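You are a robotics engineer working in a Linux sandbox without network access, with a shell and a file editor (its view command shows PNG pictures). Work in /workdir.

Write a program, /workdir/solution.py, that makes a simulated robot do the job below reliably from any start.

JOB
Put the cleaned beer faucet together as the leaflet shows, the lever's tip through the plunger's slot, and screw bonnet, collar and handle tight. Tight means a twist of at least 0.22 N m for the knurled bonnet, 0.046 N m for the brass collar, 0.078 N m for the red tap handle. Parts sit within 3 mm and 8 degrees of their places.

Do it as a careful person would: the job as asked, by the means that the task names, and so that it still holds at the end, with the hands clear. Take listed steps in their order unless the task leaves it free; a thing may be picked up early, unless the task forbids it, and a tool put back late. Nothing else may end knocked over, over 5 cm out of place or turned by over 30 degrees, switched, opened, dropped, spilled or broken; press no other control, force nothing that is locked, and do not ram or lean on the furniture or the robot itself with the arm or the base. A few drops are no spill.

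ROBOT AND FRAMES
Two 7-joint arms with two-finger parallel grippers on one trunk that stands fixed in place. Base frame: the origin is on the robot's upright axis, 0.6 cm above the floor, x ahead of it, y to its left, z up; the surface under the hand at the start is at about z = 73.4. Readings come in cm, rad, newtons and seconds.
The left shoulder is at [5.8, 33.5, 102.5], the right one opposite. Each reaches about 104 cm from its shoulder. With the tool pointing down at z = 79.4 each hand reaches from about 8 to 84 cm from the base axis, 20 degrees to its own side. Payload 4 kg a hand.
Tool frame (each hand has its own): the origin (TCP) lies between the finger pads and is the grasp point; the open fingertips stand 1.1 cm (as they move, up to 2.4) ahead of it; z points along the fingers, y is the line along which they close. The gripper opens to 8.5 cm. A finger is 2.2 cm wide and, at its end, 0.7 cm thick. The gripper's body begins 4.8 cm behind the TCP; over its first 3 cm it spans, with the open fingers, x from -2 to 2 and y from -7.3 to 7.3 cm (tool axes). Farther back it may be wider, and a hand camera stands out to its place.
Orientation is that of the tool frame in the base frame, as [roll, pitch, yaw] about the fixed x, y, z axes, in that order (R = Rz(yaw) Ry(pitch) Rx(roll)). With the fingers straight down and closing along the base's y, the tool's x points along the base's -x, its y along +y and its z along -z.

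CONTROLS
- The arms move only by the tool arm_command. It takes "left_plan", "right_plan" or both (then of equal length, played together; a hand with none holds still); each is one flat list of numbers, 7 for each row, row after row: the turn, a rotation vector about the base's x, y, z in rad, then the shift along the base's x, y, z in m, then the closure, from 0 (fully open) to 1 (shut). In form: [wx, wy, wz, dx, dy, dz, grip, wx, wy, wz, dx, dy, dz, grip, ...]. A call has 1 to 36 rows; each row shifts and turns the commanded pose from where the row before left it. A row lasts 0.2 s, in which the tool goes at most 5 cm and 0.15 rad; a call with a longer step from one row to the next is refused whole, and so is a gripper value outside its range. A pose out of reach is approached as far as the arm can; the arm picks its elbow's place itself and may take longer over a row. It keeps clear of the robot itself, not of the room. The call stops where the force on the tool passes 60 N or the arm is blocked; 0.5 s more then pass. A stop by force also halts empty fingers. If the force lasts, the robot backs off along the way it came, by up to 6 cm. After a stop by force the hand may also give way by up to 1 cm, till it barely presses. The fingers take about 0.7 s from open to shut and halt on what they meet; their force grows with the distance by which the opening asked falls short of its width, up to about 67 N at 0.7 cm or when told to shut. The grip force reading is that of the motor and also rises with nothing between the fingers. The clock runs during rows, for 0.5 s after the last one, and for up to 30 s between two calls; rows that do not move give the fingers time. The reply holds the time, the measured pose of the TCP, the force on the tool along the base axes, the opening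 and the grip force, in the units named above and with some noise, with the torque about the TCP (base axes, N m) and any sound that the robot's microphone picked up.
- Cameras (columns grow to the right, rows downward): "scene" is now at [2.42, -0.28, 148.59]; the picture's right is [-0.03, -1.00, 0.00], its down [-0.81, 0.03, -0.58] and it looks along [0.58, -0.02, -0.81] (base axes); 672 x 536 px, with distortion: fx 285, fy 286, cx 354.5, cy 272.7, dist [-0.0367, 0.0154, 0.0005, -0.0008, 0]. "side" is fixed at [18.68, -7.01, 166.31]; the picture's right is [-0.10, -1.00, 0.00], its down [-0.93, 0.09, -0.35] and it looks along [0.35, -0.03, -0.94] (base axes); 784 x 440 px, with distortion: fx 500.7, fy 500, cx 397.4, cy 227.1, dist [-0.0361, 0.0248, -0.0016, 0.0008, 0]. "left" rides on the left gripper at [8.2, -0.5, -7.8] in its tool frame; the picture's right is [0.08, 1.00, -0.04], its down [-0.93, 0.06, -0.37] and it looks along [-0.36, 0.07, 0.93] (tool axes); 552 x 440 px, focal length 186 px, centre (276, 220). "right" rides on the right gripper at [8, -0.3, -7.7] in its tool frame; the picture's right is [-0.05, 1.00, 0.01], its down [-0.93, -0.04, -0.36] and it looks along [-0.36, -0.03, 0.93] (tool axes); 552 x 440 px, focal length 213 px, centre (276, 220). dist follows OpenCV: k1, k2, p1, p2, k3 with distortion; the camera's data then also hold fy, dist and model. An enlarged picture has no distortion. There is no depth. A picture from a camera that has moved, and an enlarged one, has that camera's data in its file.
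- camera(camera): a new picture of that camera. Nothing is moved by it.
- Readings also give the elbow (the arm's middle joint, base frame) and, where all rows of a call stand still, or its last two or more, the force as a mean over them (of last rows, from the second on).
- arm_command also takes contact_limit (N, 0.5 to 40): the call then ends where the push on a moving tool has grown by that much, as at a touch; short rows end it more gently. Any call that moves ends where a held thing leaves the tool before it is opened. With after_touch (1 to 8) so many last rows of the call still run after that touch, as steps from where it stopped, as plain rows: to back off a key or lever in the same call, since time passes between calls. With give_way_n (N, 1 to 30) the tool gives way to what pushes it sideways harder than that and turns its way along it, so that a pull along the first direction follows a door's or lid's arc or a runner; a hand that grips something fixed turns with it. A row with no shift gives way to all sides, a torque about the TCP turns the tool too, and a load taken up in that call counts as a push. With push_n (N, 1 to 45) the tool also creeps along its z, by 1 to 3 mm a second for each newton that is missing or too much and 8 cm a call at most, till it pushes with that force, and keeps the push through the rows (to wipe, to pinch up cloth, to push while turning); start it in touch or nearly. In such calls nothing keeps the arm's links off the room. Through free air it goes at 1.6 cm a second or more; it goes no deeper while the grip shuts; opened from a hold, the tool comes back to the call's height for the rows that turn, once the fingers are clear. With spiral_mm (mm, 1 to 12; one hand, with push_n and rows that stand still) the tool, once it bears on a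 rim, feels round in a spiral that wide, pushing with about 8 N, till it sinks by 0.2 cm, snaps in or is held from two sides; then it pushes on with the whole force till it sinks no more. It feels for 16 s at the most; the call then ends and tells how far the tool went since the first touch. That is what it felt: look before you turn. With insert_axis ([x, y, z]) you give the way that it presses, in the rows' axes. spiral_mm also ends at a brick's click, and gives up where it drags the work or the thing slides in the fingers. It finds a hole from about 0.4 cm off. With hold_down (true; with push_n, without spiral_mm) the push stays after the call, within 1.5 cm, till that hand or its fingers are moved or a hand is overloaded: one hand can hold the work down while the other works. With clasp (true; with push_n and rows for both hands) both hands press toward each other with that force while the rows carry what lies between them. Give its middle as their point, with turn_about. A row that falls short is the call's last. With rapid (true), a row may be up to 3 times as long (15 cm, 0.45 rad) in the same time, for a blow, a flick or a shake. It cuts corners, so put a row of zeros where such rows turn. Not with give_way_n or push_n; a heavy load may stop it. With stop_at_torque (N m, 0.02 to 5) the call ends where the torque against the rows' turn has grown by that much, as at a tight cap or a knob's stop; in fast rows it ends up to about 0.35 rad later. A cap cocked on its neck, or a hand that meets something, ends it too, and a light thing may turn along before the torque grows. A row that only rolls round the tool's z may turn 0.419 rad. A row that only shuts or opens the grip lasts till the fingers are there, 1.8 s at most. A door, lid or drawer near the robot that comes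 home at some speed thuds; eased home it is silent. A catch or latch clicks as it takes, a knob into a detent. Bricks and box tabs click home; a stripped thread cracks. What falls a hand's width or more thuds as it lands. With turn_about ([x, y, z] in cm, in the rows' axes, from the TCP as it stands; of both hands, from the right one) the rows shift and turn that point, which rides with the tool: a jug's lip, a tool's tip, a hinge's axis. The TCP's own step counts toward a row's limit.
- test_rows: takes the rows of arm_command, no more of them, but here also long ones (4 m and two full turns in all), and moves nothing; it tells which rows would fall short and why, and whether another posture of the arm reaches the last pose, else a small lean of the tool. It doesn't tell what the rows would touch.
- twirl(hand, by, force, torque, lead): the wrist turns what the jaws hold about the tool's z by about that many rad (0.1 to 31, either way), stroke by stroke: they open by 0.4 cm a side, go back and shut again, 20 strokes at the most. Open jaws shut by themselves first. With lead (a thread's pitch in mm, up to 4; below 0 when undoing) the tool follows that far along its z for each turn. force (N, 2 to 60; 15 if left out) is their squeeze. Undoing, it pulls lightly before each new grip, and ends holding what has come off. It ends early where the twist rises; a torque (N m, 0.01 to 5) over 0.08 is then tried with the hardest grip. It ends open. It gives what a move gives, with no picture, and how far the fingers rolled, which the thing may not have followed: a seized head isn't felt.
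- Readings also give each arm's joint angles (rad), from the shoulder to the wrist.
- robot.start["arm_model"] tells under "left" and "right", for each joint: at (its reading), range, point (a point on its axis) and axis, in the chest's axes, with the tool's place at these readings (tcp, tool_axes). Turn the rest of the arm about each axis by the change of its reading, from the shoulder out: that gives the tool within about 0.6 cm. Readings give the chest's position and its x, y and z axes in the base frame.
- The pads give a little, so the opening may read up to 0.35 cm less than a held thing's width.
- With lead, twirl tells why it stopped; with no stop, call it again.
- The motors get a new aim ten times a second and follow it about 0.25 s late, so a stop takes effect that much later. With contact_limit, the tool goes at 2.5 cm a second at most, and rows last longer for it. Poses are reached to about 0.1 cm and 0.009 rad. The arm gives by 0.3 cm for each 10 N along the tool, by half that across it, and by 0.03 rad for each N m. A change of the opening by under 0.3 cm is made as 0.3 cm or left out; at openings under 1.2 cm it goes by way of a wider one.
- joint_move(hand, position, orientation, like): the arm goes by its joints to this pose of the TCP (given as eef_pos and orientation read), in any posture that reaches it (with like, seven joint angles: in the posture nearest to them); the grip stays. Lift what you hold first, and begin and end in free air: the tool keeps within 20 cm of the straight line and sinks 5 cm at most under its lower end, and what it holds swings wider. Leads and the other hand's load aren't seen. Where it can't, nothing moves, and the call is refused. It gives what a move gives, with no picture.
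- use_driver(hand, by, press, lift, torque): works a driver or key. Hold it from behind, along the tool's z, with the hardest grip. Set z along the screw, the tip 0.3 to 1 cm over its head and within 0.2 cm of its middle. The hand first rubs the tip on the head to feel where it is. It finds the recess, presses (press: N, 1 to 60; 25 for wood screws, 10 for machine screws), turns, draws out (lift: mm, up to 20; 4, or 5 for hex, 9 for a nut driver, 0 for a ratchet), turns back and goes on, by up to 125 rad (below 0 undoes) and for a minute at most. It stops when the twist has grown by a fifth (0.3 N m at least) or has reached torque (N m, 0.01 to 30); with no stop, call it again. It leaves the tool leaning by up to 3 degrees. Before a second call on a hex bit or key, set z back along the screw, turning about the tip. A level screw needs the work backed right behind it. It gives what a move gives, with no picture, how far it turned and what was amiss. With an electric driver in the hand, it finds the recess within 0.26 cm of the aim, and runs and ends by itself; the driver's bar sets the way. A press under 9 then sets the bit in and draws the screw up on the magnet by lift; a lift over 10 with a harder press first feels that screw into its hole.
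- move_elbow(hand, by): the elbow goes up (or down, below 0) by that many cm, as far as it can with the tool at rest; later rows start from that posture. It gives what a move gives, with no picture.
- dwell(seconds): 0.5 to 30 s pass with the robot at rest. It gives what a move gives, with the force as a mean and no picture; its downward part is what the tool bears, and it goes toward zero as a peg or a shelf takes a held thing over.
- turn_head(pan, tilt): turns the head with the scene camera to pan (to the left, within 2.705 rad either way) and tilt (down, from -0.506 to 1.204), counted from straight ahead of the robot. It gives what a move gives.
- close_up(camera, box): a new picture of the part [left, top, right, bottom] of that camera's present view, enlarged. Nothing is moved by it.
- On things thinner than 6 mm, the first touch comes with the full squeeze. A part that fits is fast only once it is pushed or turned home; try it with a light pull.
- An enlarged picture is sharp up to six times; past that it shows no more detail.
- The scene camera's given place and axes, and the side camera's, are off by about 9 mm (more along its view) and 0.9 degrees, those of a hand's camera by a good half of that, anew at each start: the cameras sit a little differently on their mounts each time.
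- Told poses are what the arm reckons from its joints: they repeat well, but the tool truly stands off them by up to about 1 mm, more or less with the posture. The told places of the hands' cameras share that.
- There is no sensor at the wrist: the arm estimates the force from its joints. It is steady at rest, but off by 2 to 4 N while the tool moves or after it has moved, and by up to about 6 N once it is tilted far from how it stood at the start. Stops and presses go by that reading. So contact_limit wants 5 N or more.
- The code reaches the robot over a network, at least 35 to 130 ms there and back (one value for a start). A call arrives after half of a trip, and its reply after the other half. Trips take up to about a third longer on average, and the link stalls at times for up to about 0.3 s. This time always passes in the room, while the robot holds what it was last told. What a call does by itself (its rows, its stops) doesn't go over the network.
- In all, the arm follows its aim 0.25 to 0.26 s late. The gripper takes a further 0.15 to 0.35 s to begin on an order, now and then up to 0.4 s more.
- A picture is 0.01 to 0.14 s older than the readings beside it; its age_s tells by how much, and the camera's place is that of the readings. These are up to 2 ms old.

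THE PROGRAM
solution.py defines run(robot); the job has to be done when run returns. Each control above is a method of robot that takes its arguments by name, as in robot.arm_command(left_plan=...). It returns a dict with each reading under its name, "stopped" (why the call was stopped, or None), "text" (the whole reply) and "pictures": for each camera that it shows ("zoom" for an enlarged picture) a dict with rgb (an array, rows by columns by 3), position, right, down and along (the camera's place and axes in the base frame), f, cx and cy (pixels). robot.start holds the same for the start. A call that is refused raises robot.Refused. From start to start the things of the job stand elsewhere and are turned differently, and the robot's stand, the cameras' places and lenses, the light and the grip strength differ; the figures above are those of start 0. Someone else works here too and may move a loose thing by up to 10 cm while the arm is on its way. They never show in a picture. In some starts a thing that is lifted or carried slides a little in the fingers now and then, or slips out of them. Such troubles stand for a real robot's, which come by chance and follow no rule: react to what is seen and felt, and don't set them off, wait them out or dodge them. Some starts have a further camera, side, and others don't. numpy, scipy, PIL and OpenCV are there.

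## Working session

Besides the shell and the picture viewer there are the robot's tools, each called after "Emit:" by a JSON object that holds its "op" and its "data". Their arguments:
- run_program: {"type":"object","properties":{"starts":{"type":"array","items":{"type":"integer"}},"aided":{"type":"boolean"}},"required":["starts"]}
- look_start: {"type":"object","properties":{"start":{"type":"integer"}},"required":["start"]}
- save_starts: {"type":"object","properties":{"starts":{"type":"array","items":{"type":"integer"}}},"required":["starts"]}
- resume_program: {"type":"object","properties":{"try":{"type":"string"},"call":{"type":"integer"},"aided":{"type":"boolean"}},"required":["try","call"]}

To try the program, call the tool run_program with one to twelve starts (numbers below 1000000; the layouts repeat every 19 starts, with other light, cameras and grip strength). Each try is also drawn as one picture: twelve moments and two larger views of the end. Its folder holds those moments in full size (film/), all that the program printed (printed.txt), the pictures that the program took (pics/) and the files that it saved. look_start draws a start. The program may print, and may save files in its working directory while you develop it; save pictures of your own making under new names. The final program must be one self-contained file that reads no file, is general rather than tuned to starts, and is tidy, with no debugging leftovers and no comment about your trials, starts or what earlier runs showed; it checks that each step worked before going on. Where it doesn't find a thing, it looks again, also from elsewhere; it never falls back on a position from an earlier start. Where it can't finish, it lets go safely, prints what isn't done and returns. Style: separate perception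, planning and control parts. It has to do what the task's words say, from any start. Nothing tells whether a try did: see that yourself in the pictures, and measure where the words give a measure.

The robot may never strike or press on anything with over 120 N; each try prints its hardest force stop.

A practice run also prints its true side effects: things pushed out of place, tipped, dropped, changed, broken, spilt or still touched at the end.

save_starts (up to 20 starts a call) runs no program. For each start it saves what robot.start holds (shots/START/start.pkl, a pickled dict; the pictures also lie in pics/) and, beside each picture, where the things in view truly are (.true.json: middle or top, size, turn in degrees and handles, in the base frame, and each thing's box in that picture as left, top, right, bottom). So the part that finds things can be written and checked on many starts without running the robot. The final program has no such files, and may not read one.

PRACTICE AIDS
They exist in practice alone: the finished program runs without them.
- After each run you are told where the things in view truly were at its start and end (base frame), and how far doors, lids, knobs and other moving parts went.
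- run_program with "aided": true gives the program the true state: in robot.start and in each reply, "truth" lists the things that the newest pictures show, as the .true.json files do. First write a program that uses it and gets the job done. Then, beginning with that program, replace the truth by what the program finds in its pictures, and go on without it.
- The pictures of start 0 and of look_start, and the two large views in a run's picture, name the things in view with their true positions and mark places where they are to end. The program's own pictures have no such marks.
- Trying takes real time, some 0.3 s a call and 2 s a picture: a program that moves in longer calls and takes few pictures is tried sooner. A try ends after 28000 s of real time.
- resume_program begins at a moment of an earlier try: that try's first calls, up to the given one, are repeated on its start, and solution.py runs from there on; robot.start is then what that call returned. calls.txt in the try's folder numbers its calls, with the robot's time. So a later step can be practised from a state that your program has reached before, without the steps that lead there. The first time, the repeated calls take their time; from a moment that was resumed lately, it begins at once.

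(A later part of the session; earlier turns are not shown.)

View /workdir/tmp/m.png

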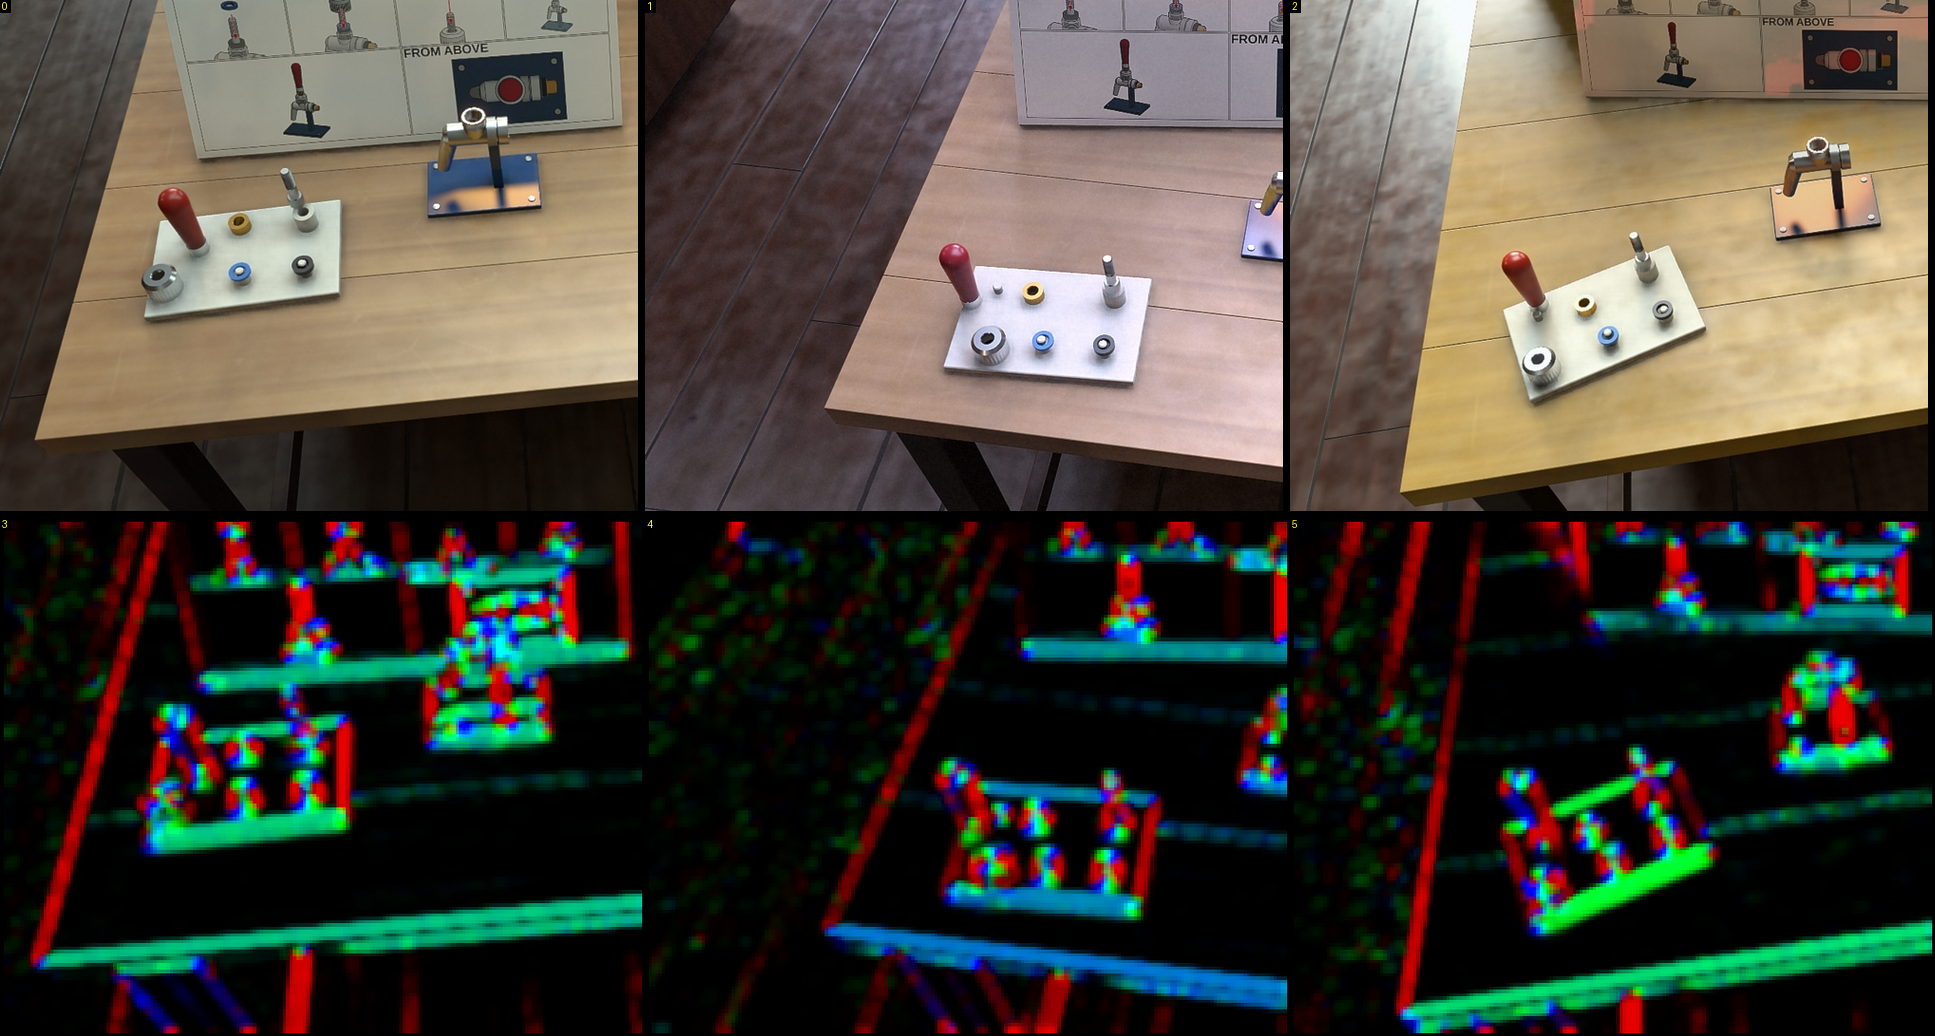

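```bash
cd /workdir; ls; ls src dev runs; wc -l src/*.py dev/*.py; cat src/a_head.py src/b_solids.py src/c_kit.py
```

```text
__pycache__
dev
layouts.txt
pics
runs
shots
solution.py
src
start0
tmp
dev:
base.py
cal1.py
cal2.py
cal3.py
e1.py
e10.py
e2.py
e3.py
e4.py
e5.py
e6.py
e7.py
e8.py
e9.py
fitlib.py
hooks.py
m.py
meas0.py
meas1.py
meas2.py
meas3.py
mk.sh
t1.py
t2.py
t3.py
t4.py
util.py
x0.py

runs:
002_start1
003_start0
004_start0
005_start0
006_start0
006_start1
006_start2
006_start3
006_start4
006_start5
006_start6
006_start7
006_start8
006_start9
007_start10
007_start11
007_start12
007_start13
007_start14
007_start15
007_start16
007_start17
007_start18
007_start19
008_start0
009_start0
010_start0
011_start0
012_start0
013_start0
014_start0
015_start0
016_start0

src:
a_head.py
b_solids.py
c_kit.py
d_view.py
e_fit.py
f_search.py
k_arm.py
   55 src/a_head.py
  154 src/b_solids.py
   85 src/c_kit.py
  116 src/d_view.py
   62 src/e_fit.py
   83 src/f_search.py
  161 src/k_arm.py
   47 dev/base.py
   21 dev/cal1.py
   33 dev/cal2.py
   22 dev/cal3.py
   27 dev/e1.py
    7 dev/e10.py
   36 dev/e2.py
   12 dev/e3.py
   17 dev/e4.py
   21 dev/e5.py
   28 dev/e6.py
    9 dev/e7.py
    7 dev/e8.py
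   15 dev/e9.py
   70 dev/fitlib.py
   24 dev/hooks.py
   11 dev/m.py
   20 dev/meas0.py
   18 dev/meas1.py
   25 dev/meas2.py
   14 dev/meas3.py
   10 dev/t1.py
   18 dev/t2.py
    7 dev/t3.py
   11 dev/t4.py
   27 dev/util.py
   30 dev/x0.py
 1303 total
"""Assemble the beer faucet: plunger, lever, two washers, bonnet, collar, handle.

Lengths are in cm and angles in rad, in the robot's base frame unless said otherwise.
"""
import copy
from functools import lru_cache

import cv2
import numpy as np
from scipy import ndimage
from scipy.spatial import ConvexHull
from scipy.spatial.transform import Rotation

X, Y, Z = np.eye(3)
DOWN = np.diag([-1.0, 1.0, -1.0])


def unit(v):
    v = np.asarray(v, float)
    return v / np.maximum(np.linalg.norm(v, axis=-1, keepdims=True), 1e-12)


def turn(vector):
    return Rotation.from_rotvec(vector).as_matrix()


def turn_vector(matrix):
    return Rotation.from_matrix(matrix).as_rotvec()


def turn_between(a, b):
    """The least turn that takes direction a into direction b."""
    return turn(unit(np.cross(a, b)) * angle_between(a, b))


def angle_between(a, b):
    return float(np.arctan2(np.linalg.norm(np.cross(a, b)), np.dot(a, b)))


def heading(v):
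    return float(np.arctan2(v[1], v[0]))


def wrapped(angle, period=2 * np.pi):
    return (angle + period / 2) % period - period / 2


def level(v):
    return np.asarray(v, float) * [1, 1, 0]


def length(v):
    return float(np.linalg.norm(v))


# ======================================================================================
# Shapes
# ======================================================================================

CREASE = np.cos(np.radians(19))


class Turned:
    """A solid of revolution about z; the profile (r, z) runs anticlockwise round its section."""

    CELL = 0.01

    def __init__(self, profile, origin=(0, 0, 0), axes=np.eye(3), drawn=True):
        self.profile = np.array(profile, float)
        self.origin, self.axes, self.drawn = np.array(origin, float), np.array(axes), drawn
        self.sides = np.roll(self.profile, -1, axis=0) - self.profile
        self.normals = unit(self.sides[:, ::-1] * [1, -1])
        self.bottom, top = self.profile[:, 1].min(), self.profile[:, 1].max()
        self.middle = Z * (self.bottom + top) / 2
        self.radius = np.hypot(self.profile[:, 0].max(), (top - self.bottom) / 2)
        cells = np.round((self.profile - [0, self.bottom]) / self.CELL).astype(np.int32) + [0, 2]
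        section = np.zeros(cells.max(axis=0)[::-1] + 3, np.uint8)
        cv2.fillPoly(section, [cells.astype(np.int32)], 1)
        self.section = cv2.erode(section, np.ones((3, 3), np.uint8), iterations=2) > 0

    def contains(self, points):
        column = np.hypot(points[..., 0], points[..., 1]) / self.CELL + 0.5
        row = (points[..., 2] - self.bottom) / self.CELL + 2.5
        rows, columns = self.section.shape
        return self.section[np.clip(row, 0, rows - 1).astype(int),
                            np.minimum(column, columns - 1).astype(int)]

    def edges(self, eye, spacing):
        """Points and tangents of the creases and contours that face the eye."""
        points, tangents = [np.zeros((0, 3))], [np.zeros((0, 3))]
        away, bearing = max(np.hypot(eye[0], eye[1]), 1e-6), heading(eye)
        for i, (r, z) in enumerate(self.profile):
            before, after, side = self.normals[i - 1], self.normals[i], self.sides[i]
            if r > 0:
                around = np.linspace(0, 2 * np.pi, int(2 * np.pi * r / spacing) + 6, False)
                sight = np.c_[away * np.cos(around - bearing) - r, np.full_like(around, eye[2] - z)]
                first, second = sight @ before > 0, sight @ after > 0
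                around = around[first | second if before @ after < CREASE else first ^ second]
                cos, sin = np.cos(around), np.sin(around)
                points.append(np.c_[r * cos, r * sin, np.full_like(cos, z)])
                tangents.append(np.c_[-sin, cos, np.zeros_like(cos)])
            if abs(after[0]) > 0.05 and 2 * r + side[0] > 0:
                cosine = (r + after[1] * (z - eye[2]) / after[0]) / away
                count = int(length(side) / spacing + 0.5)
                if abs(cosine) < 1 and count:
                    share = (np.arange(count)[:, None] + 0.5) / count
                    for angle in bearing + np.arccos(cosine) * np.array([-1, 1]):
                        out = np.array([np.cos(angle), np.sin(angle), 0])
                        run = out * side[0] + Z * side[1]
                        points.append(out * r + Z * z + share * run)
                        tangents.append(np.tile(unit(run), (count, 1)))
        return np.vstack(points), np.vstack(tangents)


class Hull:
    """The convex solid spanned by some corners."""

    def __init__(self, corners, drawn=True):
        self.corners, self.drawn = np.array(corners, float), drawn
        self.origin, self.axes = np.zeros(3), np.eye(3)
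        self.middle = (self.corners.min(axis=0) + self.corners.max(axis=0)) / 2
        self.radius = np.linalg.norm(self.corners - self.middle, axis=1).max()
        hull = ConvexHull(self.corners)
        self.planes = np.unique(hull.equations.round(5), axis=0)
        self.ridges = {}
        for face, (corners, others) in enumerate(zip(hull.simplices, hull.neighbors)):
            for k, other in enumerate(others):
                first, second = hull.equations[face, :3], hull.equations[other, :3]
                if first @ second < 0.9999:
                    self.ridges[tuple(sorted(np.delete(corners, k)))] = first, second

    def contains(self, points):
        return (points @ self.planes[:, :3].T + self.planes[:, 3] < -0.012).all(axis=-1)

    def edges(self, eye, spacing):
        """Points and tangents of the creases and contours that face the eye."""
        points, tangents = [np.zeros((0, 3))], [np.zeros((0, 3))]
        for ends in sorted(self.ridges):
            (start, end), (first, second) = self.corners[list(ends)], self.ridges[ends]
            facing = int(first @ (eye - start) > 0) + int(second @ (eye - start) > 0)
            if facing == 1 or (facing == 2 and first @ second < CREASE):
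                count = max(1, int(length(end - start) / spacing))
                points.append(start + (np.arange(count)[:, None] + 0.5) / count * (end - start))
                tangents.append(np.tile(unit(end - start), (count, 1)))
        return np.vstack(points), np.vstack(tangents)


def block(xs, ys, zs, drawn=True):
    return Hull([(x, y, z) for x in xs for y in ys for z in zs], drawn)


class Body:
    """A thing made of solids, with its place, its axes and its size relative to the drawing."""

    def __init__(self, solids, position, axes=np.eye(3), scale=1.0):
        self.solids, self.scale = solids, scale
        self.position, self.axes = np.array(position, float), np.array(axes, float)
        self.support = 0.0

    @property
    def axis(self):
        return self.axes[:, 2]

    @property
    def extent(self):
        return max(solid.radius for solid in self.solids)

    def at(self, local):
        return self.position + self.scale * np.asarray(local, float) @ self.axes.T

    def local(self, points):
        return (points - self.position) @ self.axes / self.scale

    def moved(self, shift=(0, 0, 0), spin=(0, 0, 0), growth=0.0):
        return Body(self.solids, self.position + shift, turn(spin) @ self.axes,
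                    self.scale * (1 + growth))

    def hides(self, points, eye):
        """Which of the points the body hides from the eye."""
        hidden = np.zeros(len(points), bool)
        points, eye = self.local(points), self.local(eye)
        for solid in self.solids:
            starts = (points - solid.origin) @ solid.axes
            rays = unit(eye - points) @ solid.axes
            nearest = ((solid.middle - starts) * rays).sum(axis=1)
            chord = solid.radius ** 2 - ((solid.middle - starts) ** 2).sum(axis=1) + nearest ** 2
            chord = np.sqrt(np.maximum(chord, 0))
            near, far = np.maximum(nearest - chord, 0.02), nearest + chord
            open_ = np.flatnonzero((far > near) & ~hidden)
            steps = near[open_, None] + (far - near)[open_, None] * np.linspace(0, 1, 36) ** 1.6
            probes = starts[open_, None] + steps[..., None] * rays[open_, None]
            hidden[open_] = solid.contains(probes).any(axis=1)
        return hidden

    def outline(self, eye, spacing, screens=()):
        """The edges seen from the eye, as points and tangents in the body's own frame."""
        points, tangents = [], []
        for solid in self.solids:
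            if solid.drawn:
                p, t = solid.edges((self.local(eye) - solid.origin) @ solid.axes, spacing)
                points.append(solid.origin + p @ solid.axes.T)
                tangents.append(t @ solid.axes.T)
        points, tangents = np.vstack(points), np.vstack(tangents)
        for body in (self, *screens):
            seen = ~body.hides(self.at(points), eye)
            points, tangents = points[seen], tangents[seen]
        return points, tangents


# The kit as drawn; each kit is some percent larger or smaller, which is measured.
# Loose parts have their origin at the foot and z up. The faucet and the plunger have
# x along the bore toward the rear; the faucet's origin is where bore and neck cross.

ALONG_X = turn(Y * np.pi / 2)
NECK_TOP, REAR_FACE, PLATE_TOP, FAUCET_HEIGHT = 2.21, 3.09, -7.15, 7.79
SLOT, SEAL_FACE, NOSE, PLUNGER_HEIGHT = -1.56, 1.45, -3.15, 2.46
BALL_TOP, BOARD_HEIGHT = 2.98, 0.8


def ring(inner, outer, height):
    return [Turned([(inner, 0), (outer, 0), (outer, height), (inner, height)])]


def stud(radius, height, origin, drawn=True):
    return Turned([(0, 0), (radius, 0), (radius, height), (0, height)], origin, drawn=drawn)


FAUCET_HEAD = [
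    Turned([(0, -2.965), (0.7, -2.965), (1.103, -2.47), (1.103, 1.113), (1.342, 1.113),
            (1.342, 1.911), (1.103, 1.911), (1.103, 1.99), (1.303, 2.1), (1.303, REAR_FACE),
            (0.8, REAR_FACE), (0.66, 2.94), (0.66, -2), (0, -2)], axes=ALONG_X),
    Turned([(0.735, 0.9), (1.05, 0.9), (1.05, 2.15), (1.02, NECK_TOP), (0.827, NECK_TOP),
            (0.735, 2.11)])]
FAUCET = FAUCET_HEAD + [
    block((-5.42, 5.42), (-3.41, 3.41), (-FAUCET_HEIGHT, PLATE_TOP)),
    block((1.01, 1.97), (-0.91, 0.91), (PLATE_TOP, -1)),
    *(stud(0.31, 0.22, (x, y, PLATE_TOP)) for x in (-4.55, 4.55) for y in (-2.565, 2.565))]
PLUNGER = [
    Turned([(0, NOSE), (0.415, NOSE), (0.592, -2.99), (0.592, -0.358), (0.393, -0.311),
            (0.393, 0.543), (0.592, 0.625), (0.592, 1.245), (0.407, SEAL_FACE),
            (0.842, SEAL_FACE), (0.941, 1.557), (0.941, 2.169), (0.69, 2.169), (0.69, 2.92),
            (0.51, -NOSE), (0, -NOSE)], axes=ALONG_X),
    block((SLOT - 0.46, SLOT + 0.46), (-0.29, 0.29), (-0.52, 0.52))]
LEVER = [
    Turned([(0, 1.73), (0.615, 1.73), (0.705, 1.95), (0.705, 2.755), (0.615, BALL_TOP),
            (0.44, BALL_TOP), (0.44, 6.29), (0.362, 6.38), (0, 6.38)]),
    Hull([(sx * x, sy * y, z) for x, y, z in ((0.25, 0.14, 0), (0.37, 0.22, 0.3), (0.37, 0.22, 1.8))
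          for sx in (-1, 1) for sy in (-1, 1)])]
BLACK_WASHER, BLUE_WASHER = ring(0.58, 0.941, 0.5), ring(0.58, 0.941, 0.3)
COLLAR = ring(0.551, 0.943, 1.0)
BONNET = [Turned([(1.15, 0), (1.48, 0), (1.48, 1.93), (1.195, 2.25), (0.608, 2.25), (0.57, 2.2),
                  (0.57, 1.9), (1.15, 1.9)])]
HANDLE = [Turned([(0, 0), (0.81, 0), (0.81, 1.21), (0.79, 1.22), (1.235, 6.9), (1.215, 7.3),
                  (1.12, 7.57), (0.96, 7.79), (0.74, 7.94), (0.45, 8.03), (0, 8.05)])]

SOCKET, WASHER_PEGS, HANDLE_PEG = (5.43, 2.78, 0), ((5.43, -2.78, 0), (0, -2.78, 0)), (-5.43, 2.78, 0)
PEG_SHOULDER, SOCKET_FLOOR = 1.0, 0.2
BOARD = [block((-8.39, 8.39), (-5.44, 5.44), (-BOARD_HEIGHT, 0)),
         Turned([(0.7, 0), (0.985, 0), (0.985, 2.0), (0.7, 2.0)], SOCKET),
         stud(0.37, 1.0, HANDLE_PEG),
         *(Turned([(0, 0), (0.65, 0), (0.65, PEG_SHOULDER), (0.37, PEG_SHOULDER), (0.37, 1.7),
                   (0, 1.7)], peg) for peg in WASHER_PEGS)]
LOADED_BOARD = BOARD + [stud(0.941, 0.4, peg + Z * PEG_SHOULDER) for peg in WASHER_PEGS]


def fingertip_reach(opening):
    """How far the fingertips stand ahead of the TCP; the fingers swing on links."""
    return 2.4 - 5.715 + np.sqrt(5.715 ** 2 - ((opening - 1.182) / 2) ** 2)


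@lru_cache(maxsize=32)
def pads(opening):
    """The two finger pads, in the tool's frame."""
    corner = np.linspace(0, np.pi / 2, 7)
    rim = [(1.1, -3.742), *zip(0.604 + 0.496 * np.cos(corner), 0.496 * (np.sin(corner) - 1))]
    return [Hull([(sx * x, sy * (opening / 2 + y), fingertip_reach(opening) + z)
                  for x, z in rim for sx in (-1, 1) for y in (-0.005, 0.653)]) for sy in (-1, 1)]


@lru_cache(maxsize=32)
def gripper(opening):
    """Fingers, links and palm as coarse solids, in the tool's frame."""
    inner, tip = opening / 2, fingertip_reach(opening)
    sections = ((1.1, [(inner, tip), (inner + 0.66, tip), (inner, tip - 3.8), (inner + 0.66, tip - 3.8)]),
                (0.8, [(inner + 0.5, tip - 0.55), (inner + 1.0, tip - 0.55), (inner + 1.4, tip - 1.3),
                       (inner + 0.5, tip - 4), (inner + 1.45, tip - 4)]),
                (1.4, [(inner + 0.2, tip - 3.8), (inner + 1.5, tip - 3.3), (inner + 3.1, tip - 4.6),
                       (6.2 + 0.13 * opening, -6.2), (6.2 + 0.13 * opening, -9), (1, -9)]),
                (2.0, [(inner + 0.2, tip - 3.9), (inner + 1.4, tip - 3.9), (0.7, -8), (2.2, -8)]))
    return [block((-3.1, 3.1), (-4.3, 4.3), (-30, -6.3))] + [
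        Hull([(x, side * y, z) for y, z in section for x in (-half, half)])
        for half, section in sections for side in (-1, 1)]
```

```bash
cd /workdir; cat src/d_view.py src/e_fit.py src/f_search.py
```

```text
# ======================================================================================
# Perception: pictures and outline fitting
# ======================================================================================

class Mount:
    """How a camera truly sits against its told pose: a shift and a turn in its own axes."""

    def __init__(self, error=(0.0,) * 6):
        self.error = np.array(error)


class View:
    """One picture together with its camera."""

    def __init__(self, picture, mount):
        self.rgb, self.mount = np.asarray(picture["rgb"], np.uint8), mount
        self.f, self.centre = picture["f"], np.array([picture["cx"], picture["cy"]]) - 0.5
        self.size = np.array(self.rgb.shape[1::-1])
        self.told_position = np.array(picture["position"], float)
        axes = np.column_stack([picture[name] for name in ("right", "down", "along")])
        self.told_axes = Rotation.from_matrix(axes).as_matrix()
        self.tone = cv2.GaussianBlur(np.sqrt(self.rgb.astype(np.float32) + 10), (0, 0), 0.8)
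        steps = np.linalg.norm(self.tone[::3, 2::3] - self.tone[::3, :-2:3], axis=2) / 2
        self.grain = max(float(np.median(steps)), 0.02)
        self.hand, self.edge_maps = None, {}

    @property
    def screens(self):
        return [self.hand] if self.hand else []

    def from_tool(self):
        """The same picture with everything told in the frame of the tool that carries the camera."""
        view = copy.copy(self)
        view.told_position = self.hand.local(self.told_position)
        view.told_axes = self.hand.axes.T @ self.told_axes
        view.hand = Body(self.hand.solids, np.zeros(3))
        return view

    def mounted(self, error):
        view = copy.copy(self)
        view.mount = Mount(error)
        return view

    def pose(self, error=None):
        error = self.mount.error if error is None else error
        return self.told_position + self.told_axes @ error[:3], self.told_axes @ turn(error[3:])

    @property
    def eye(self):
        return self.pose()[0]

    def project(self, points, error=None):
        eye, axes = self.pose(error)
        seen = (points - eye) @ axes
        return self.centre + self.f * seen[..., :2] / np.maximum(seen[..., 2:], 1e-3)

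    def ray(self, pixels):
        offsets = (np.asarray(pixels, float) - self.centre) / self.f
        return unit(np.insert(offsets, 2, 1.0, axis=-1) @ self.pose()[1].T)

    def on_level(self, pixels, height):
        rays, eye = self.ray(pixels), self.eye
        return eye + rays * (height - eye[2]) / rays[..., 2:]

    def shows(self, pixels, margin=3):
        return ((pixels > margin) & (pixels < self.size - 1 - margin)).all(axis=-1)

    def pixel_size(self, point):
        eye, axes = self.pose()
        return max((point - eye) @ axes[:, 2], 1.0) / self.f

    def sample(self, image, pixels):
        return cv2.remap(image, pixels.astype(np.float32), None, cv2.INTER_LINEAR,
                         borderMode=cv2.BORDER_REPLICATE)


class Trace:
    """A body's outline laid over a view, with the picture's edge strength across each point."""

    def __init__(self, body, view, reach, screens=(), gap=5.0):
        self.body, self.view, self.reach = body, view, reach
        local, tangents = body.outline(view.eye, gap * view.pixel_size(body.position),
                                       [*screens, *view.screens])
        pixels = view.project(body.at(local))
        along = view.project(body.at(local + 0.01 * tangents)) - pixels
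        shortening = np.linalg.norm(along, axis=1) * view.pixel_size(body.position) / 0.01
        keep = view.shows(pixels) & (shortening > 0.2)
        self.local, self.pixels, along = local[keep], pixels[keep], unit(along[keep])
        self.normals = along[:, ::-1] * [1, -1]
        self.offsets = np.arange(-reach, reach + 1.0)
        self.strength = np.zeros((len(self.local), len(self.offsets)))
        if len(self.local):
            across = np.arange(-reach - 1, reach + 2.0)[:, None] * self.normals[:, None]
            lines = [view.sample(view.tone, (self.pixels + k * along)[:, None] + across)
                     for k in (-2, -1, 0, 1, 2)]
            mean = np.mean(lines, axis=0)
            slope = np.linalg.norm(mean[:, 2:] - mean[:, :-2], axis=2) / 2
            stray = np.linalg.norm(lines[4] + lines[3] - lines[1] - lines[0], axis=2)[:, 1:-1] / 6
            self.strength = np.maximum(slope - stray, 0) / view.grain

    def travel(self, body, view):
        """How many pixels each point goes across its edge, were the body and view as given."""
        return ((view.project(body.at(self.local)) - self.pixels) * self.normals).sum(axis=1)

    def nearest_edges(self, spread):
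        """For each point, the offset in pixels of the likeliest edge, and a weight for it."""
        s = self.strength
        peaks = (s[:, 1:-1] >= s[:, :-2]) & (s[:, 1:-1] > s[:, 2:]) & (s[:, 1:-1] > 1.5)
        trust = peaks * s[:, 1:-1] ** 2 / (s[:, 1:-1] ** 2 + 16)
        rank = trust * s[:, 1:-1] ** 0.25 * np.exp(-0.5 * (self.offsets[1:-1] / spread) ** 2)
        rows, best = np.arange(len(s)), rank.argmax(axis=1)
        left, middle, right = (s[rows, best + k] for k in range(3))
        fraction = 0.5 * (right - left) / np.maximum(2 * middle - left - right, 1e-6)
        return self.offsets[best + 1] + np.clip(fraction, -0.5, 0.5), trust[rows, best]


def adjust(sightings, count, spreads, play, screens=()):
    """Lay outlines on the pictures' edges.

    `sightings(state)` lists (body, view, camera error) for a state of `count` numbers that
    are each expected to lie within about one of zero. Each view may be off by `play` cm.
    Gives the best state and the share of the outlines that then lies on edges.
    """
    first = sightings(np.zeros(count))
    state = np.zeros(count + 2 * len(first))

    def placed(state):
        slips = play * state[count:].reshape(-1, 2)
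        return [(body.moved(view.told_axes[:, :2] @ slip), view.mounted(error))
                for (body, view, error), slip in zip(sightings(state[:count]), slips)]

    for spread in spreads:
        traces = [Trace(body, view, int(2 * spread + 2), screens) for body, view in placed(state)]
        offsets, trust = np.hstack([trace.nearest_edges(spread) for trace in traces])
        if len(offsets) < 12:
            return state[:count], 0.0
        slopes = np.column_stack([
            np.concatenate([trace.travel(*pair) for trace, pair in zip(traces, placed(state + nudge))])
            for nudge in 1e-3 * np.eye(len(state))]) / 1e-3
        step = np.zeros(len(state))
        for width in spread * np.array([1, 0.7, 0.5, 0.4, 0.4, 0.4]):
            weights = 0.1 * trust / (1 + ((offsets - slopes @ step) / width) ** 2) ** 2
            weights *= min(1, 4 / spread ** 2)
            normal = slopes.T @ (slopes * weights[:, None]) + np.eye(len(state))
            step = np.linalg.solve(normal, slopes.T @ (weights * offsets) - state)
        state += step
    return state[:count], float(np.mean(trust * (abs(offsets - slopes @ step) < 1.3)))


def fit(body, views, shift=0.3, spin=0.0, growth=0.0, screens=(), spreads=(6, 4, 2.5, 1.5, 1.5), play=0.02):
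    """The body moved onto its outline in the views, by about the given shift, spin and growth."""
    def moved(state):
        return body.moved(state[:3] * shift, state[3:6] * spin, state[6] * growth)

    state, support = adjust(lambda state: [(moved(state), view, view.mount.error) for view in views],
                            7, spreads, play, screens)
    found = moved(state)
    found.support = support
    return found


def calibrate(mount, pad_views):
    """Find how a hand camera sits from its pictures of the pads, given as (opening, view)."""
    def error(state):
        return mount.error + state * [0.5, 0.5, 0.7, 0.015, 0.015, 0.015]

    def sightings(state):
        return [(Body(pads(opening), np.zeros(3)), view.from_tool(), error(state))
                for opening, view in pad_views]

    offsets = grid(0.08, (1.3, 1.3, 1.5))
    scores = sum(match(body, offsets, view, 0.08) for body, view, _ in sightings(0))
    mount.error[:3] -= offsets[scores.argmax()] @ pad_views[0][1].from_tool().told_axes
    state, support = adjust(sightings, 6, (6, 4, 3, 2, 1.5, 1.5), 0.004)
    mount.error = error(state)
    return support


BEARINGS = 12


def edge_maps(view, shrink):
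    """For each edge direction, a reduced picture of where such an edge is near."""
    if shrink not in view.edge_maps:
        if 0 not in view.edge_maps:
            slope = (cv2.Scharr(view.tone, -1, 1, 0) + 1j * cv2.Scharr(view.tone, -1, 0, 1)) / 32
            doubled = (slope ** 2).sum(axis=2)
            doubled /= abs(doubled) + max(16 * view.grain ** 2, 0.03)
            view.edge_maps[0] = [np.float32(np.maximum((doubled * np.exp(-2j * angle)).real, 0) ** 3)
                                 for angle in np.arange(BEARINGS) * np.pi / BEARINGS]
        near = cv2.getStructuringElement(cv2.MORPH_ELLIPSE, (2 * int(0.7 * shrink) + 1,) * 2)
        maps = np.array([cv2.resize(cv2.dilate(cv2.blur(edges, (3, 3)), near), None, fx=1 / shrink,
                                    fy=1 / shrink, interpolation=cv2.INTER_AREA)
                         for edges in view.edge_maps[0]])
        view.edge_maps[shrink] = np.pad(maps - 0.5 * maps.mean(axis=0), ((0, 0), (1, 1), (1, 1)))
    return view.edge_maps[shrink]


def match(body, offsets, view, cell):
    """How well the body's outline lies on the view's edges, for each of the offsets."""
    points, tangents = body.outline(view.eye, body.extent / 14)
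    shrink = max(1, round(cell / view.pixel_size(body.position)))
    maps = edge_maps(view, shrink)
    along = view.project(body.at(points + 0.01 * tangents)) - view.project(body.at(points))
    bearing = np.round(np.arctan2(-along[:, 0], along[:, 1]) * BEARINGS / np.pi).astype(int) % BEARINGS
    eye, axes = view.pose()
    x, y, z = (np.float32(offsets @ axis)[:, None] + np.float32((body.at(points) - eye) @ axis)
               for axis in axes.T)
    zoom, centre = np.float32(view.f / shrink) / np.maximum(z, 1), (view.centre + 0.5) / shrink + 1
    columns = np.clip(x * zoom + np.float32(centre[0]), 0, maps.shape[2] - 1).astype(np.int32)
    rows = np.clip(y * zoom + np.float32(centre[1]), 0, maps.shape[1] - 1).astype(np.int32)
    weights = np.linalg.norm(along, axis=1)
    return maps[bearing, rows, columns] @ np.float32(weights / max(weights.sum(), 1e-6))


def grid(cell, reach):
    """Offsets `cell` apart, up to `reach` either way along x, y and z."""
    steps = [cell * np.arange(-round(r / cell), round(r / cell) + 1) for r in reach]
    return np.stack(np.meshgrid(*steps), axis=-1).reshape(-1, 3)


def best_distinct(bodies, count):
    kept = []
    for body in sorted(bodies, key=lambda body: -body.support):
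        if len(kept) < count and not any(
                length(body.position - other.position) < body.extent / 4
                and length(body.axes - other.axes) < 0.6 for other in kept):
            kept.append(body)
    return kept


def slide(guesses, views, cell, reach, peaks=1):
    """Each guess shifted, by up to `reach`, to where it matches the views best."""
    offsets, found = grid(cell, reach), []
    for guess in guesses:
        scores = np.mean([match(guess, offsets, view, cell) for view in views], axis=0)
        for _ in range(peaks):
            best = scores.argmax()
            found.append(guess.moved(offsets[best]))
            found[-1].support = float(scores[best])
            scores[np.linalg.norm(offsets - offsets[best], axis=1) < guess.extent / 2] = -1
    return found


def search(guesses, views, cell, reach, yaw_step=0.0, growth=0.0, count=4, screens=()):
    """The best few placings of the guesses, from coarse to fine, each fitted to its outline."""
    free = np.sign(reach)
    beam = best_distinct(slide(guesses, views, cell, reach, peaks=3), 5 * count)
    variants = [body.moved(spin=Z * yaw, growth=more) for body in beam
                for yaw in {-yaw_step / 3, 0, yaw_step / 3} for more in {-growth, 0, growth}]
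    beam = best_distinct(slide(variants, views, cell / 2.5, 1.6 * cell * free), count)
    first = max(cell / 2.5 / views[0].pixel_size(beam[0].position), 2)
    spreads = np.geomspace(first, 1.5, 4)
    return best_distinct([fit(body, views, cell * free, Z * yaw_step / 2, growth / 2, screens, spreads)
                          for body in beam], count)


def yaws(count):
    return [turn(Z * yaw) for yaw in np.arange(count) * 2 * np.pi / count]
```

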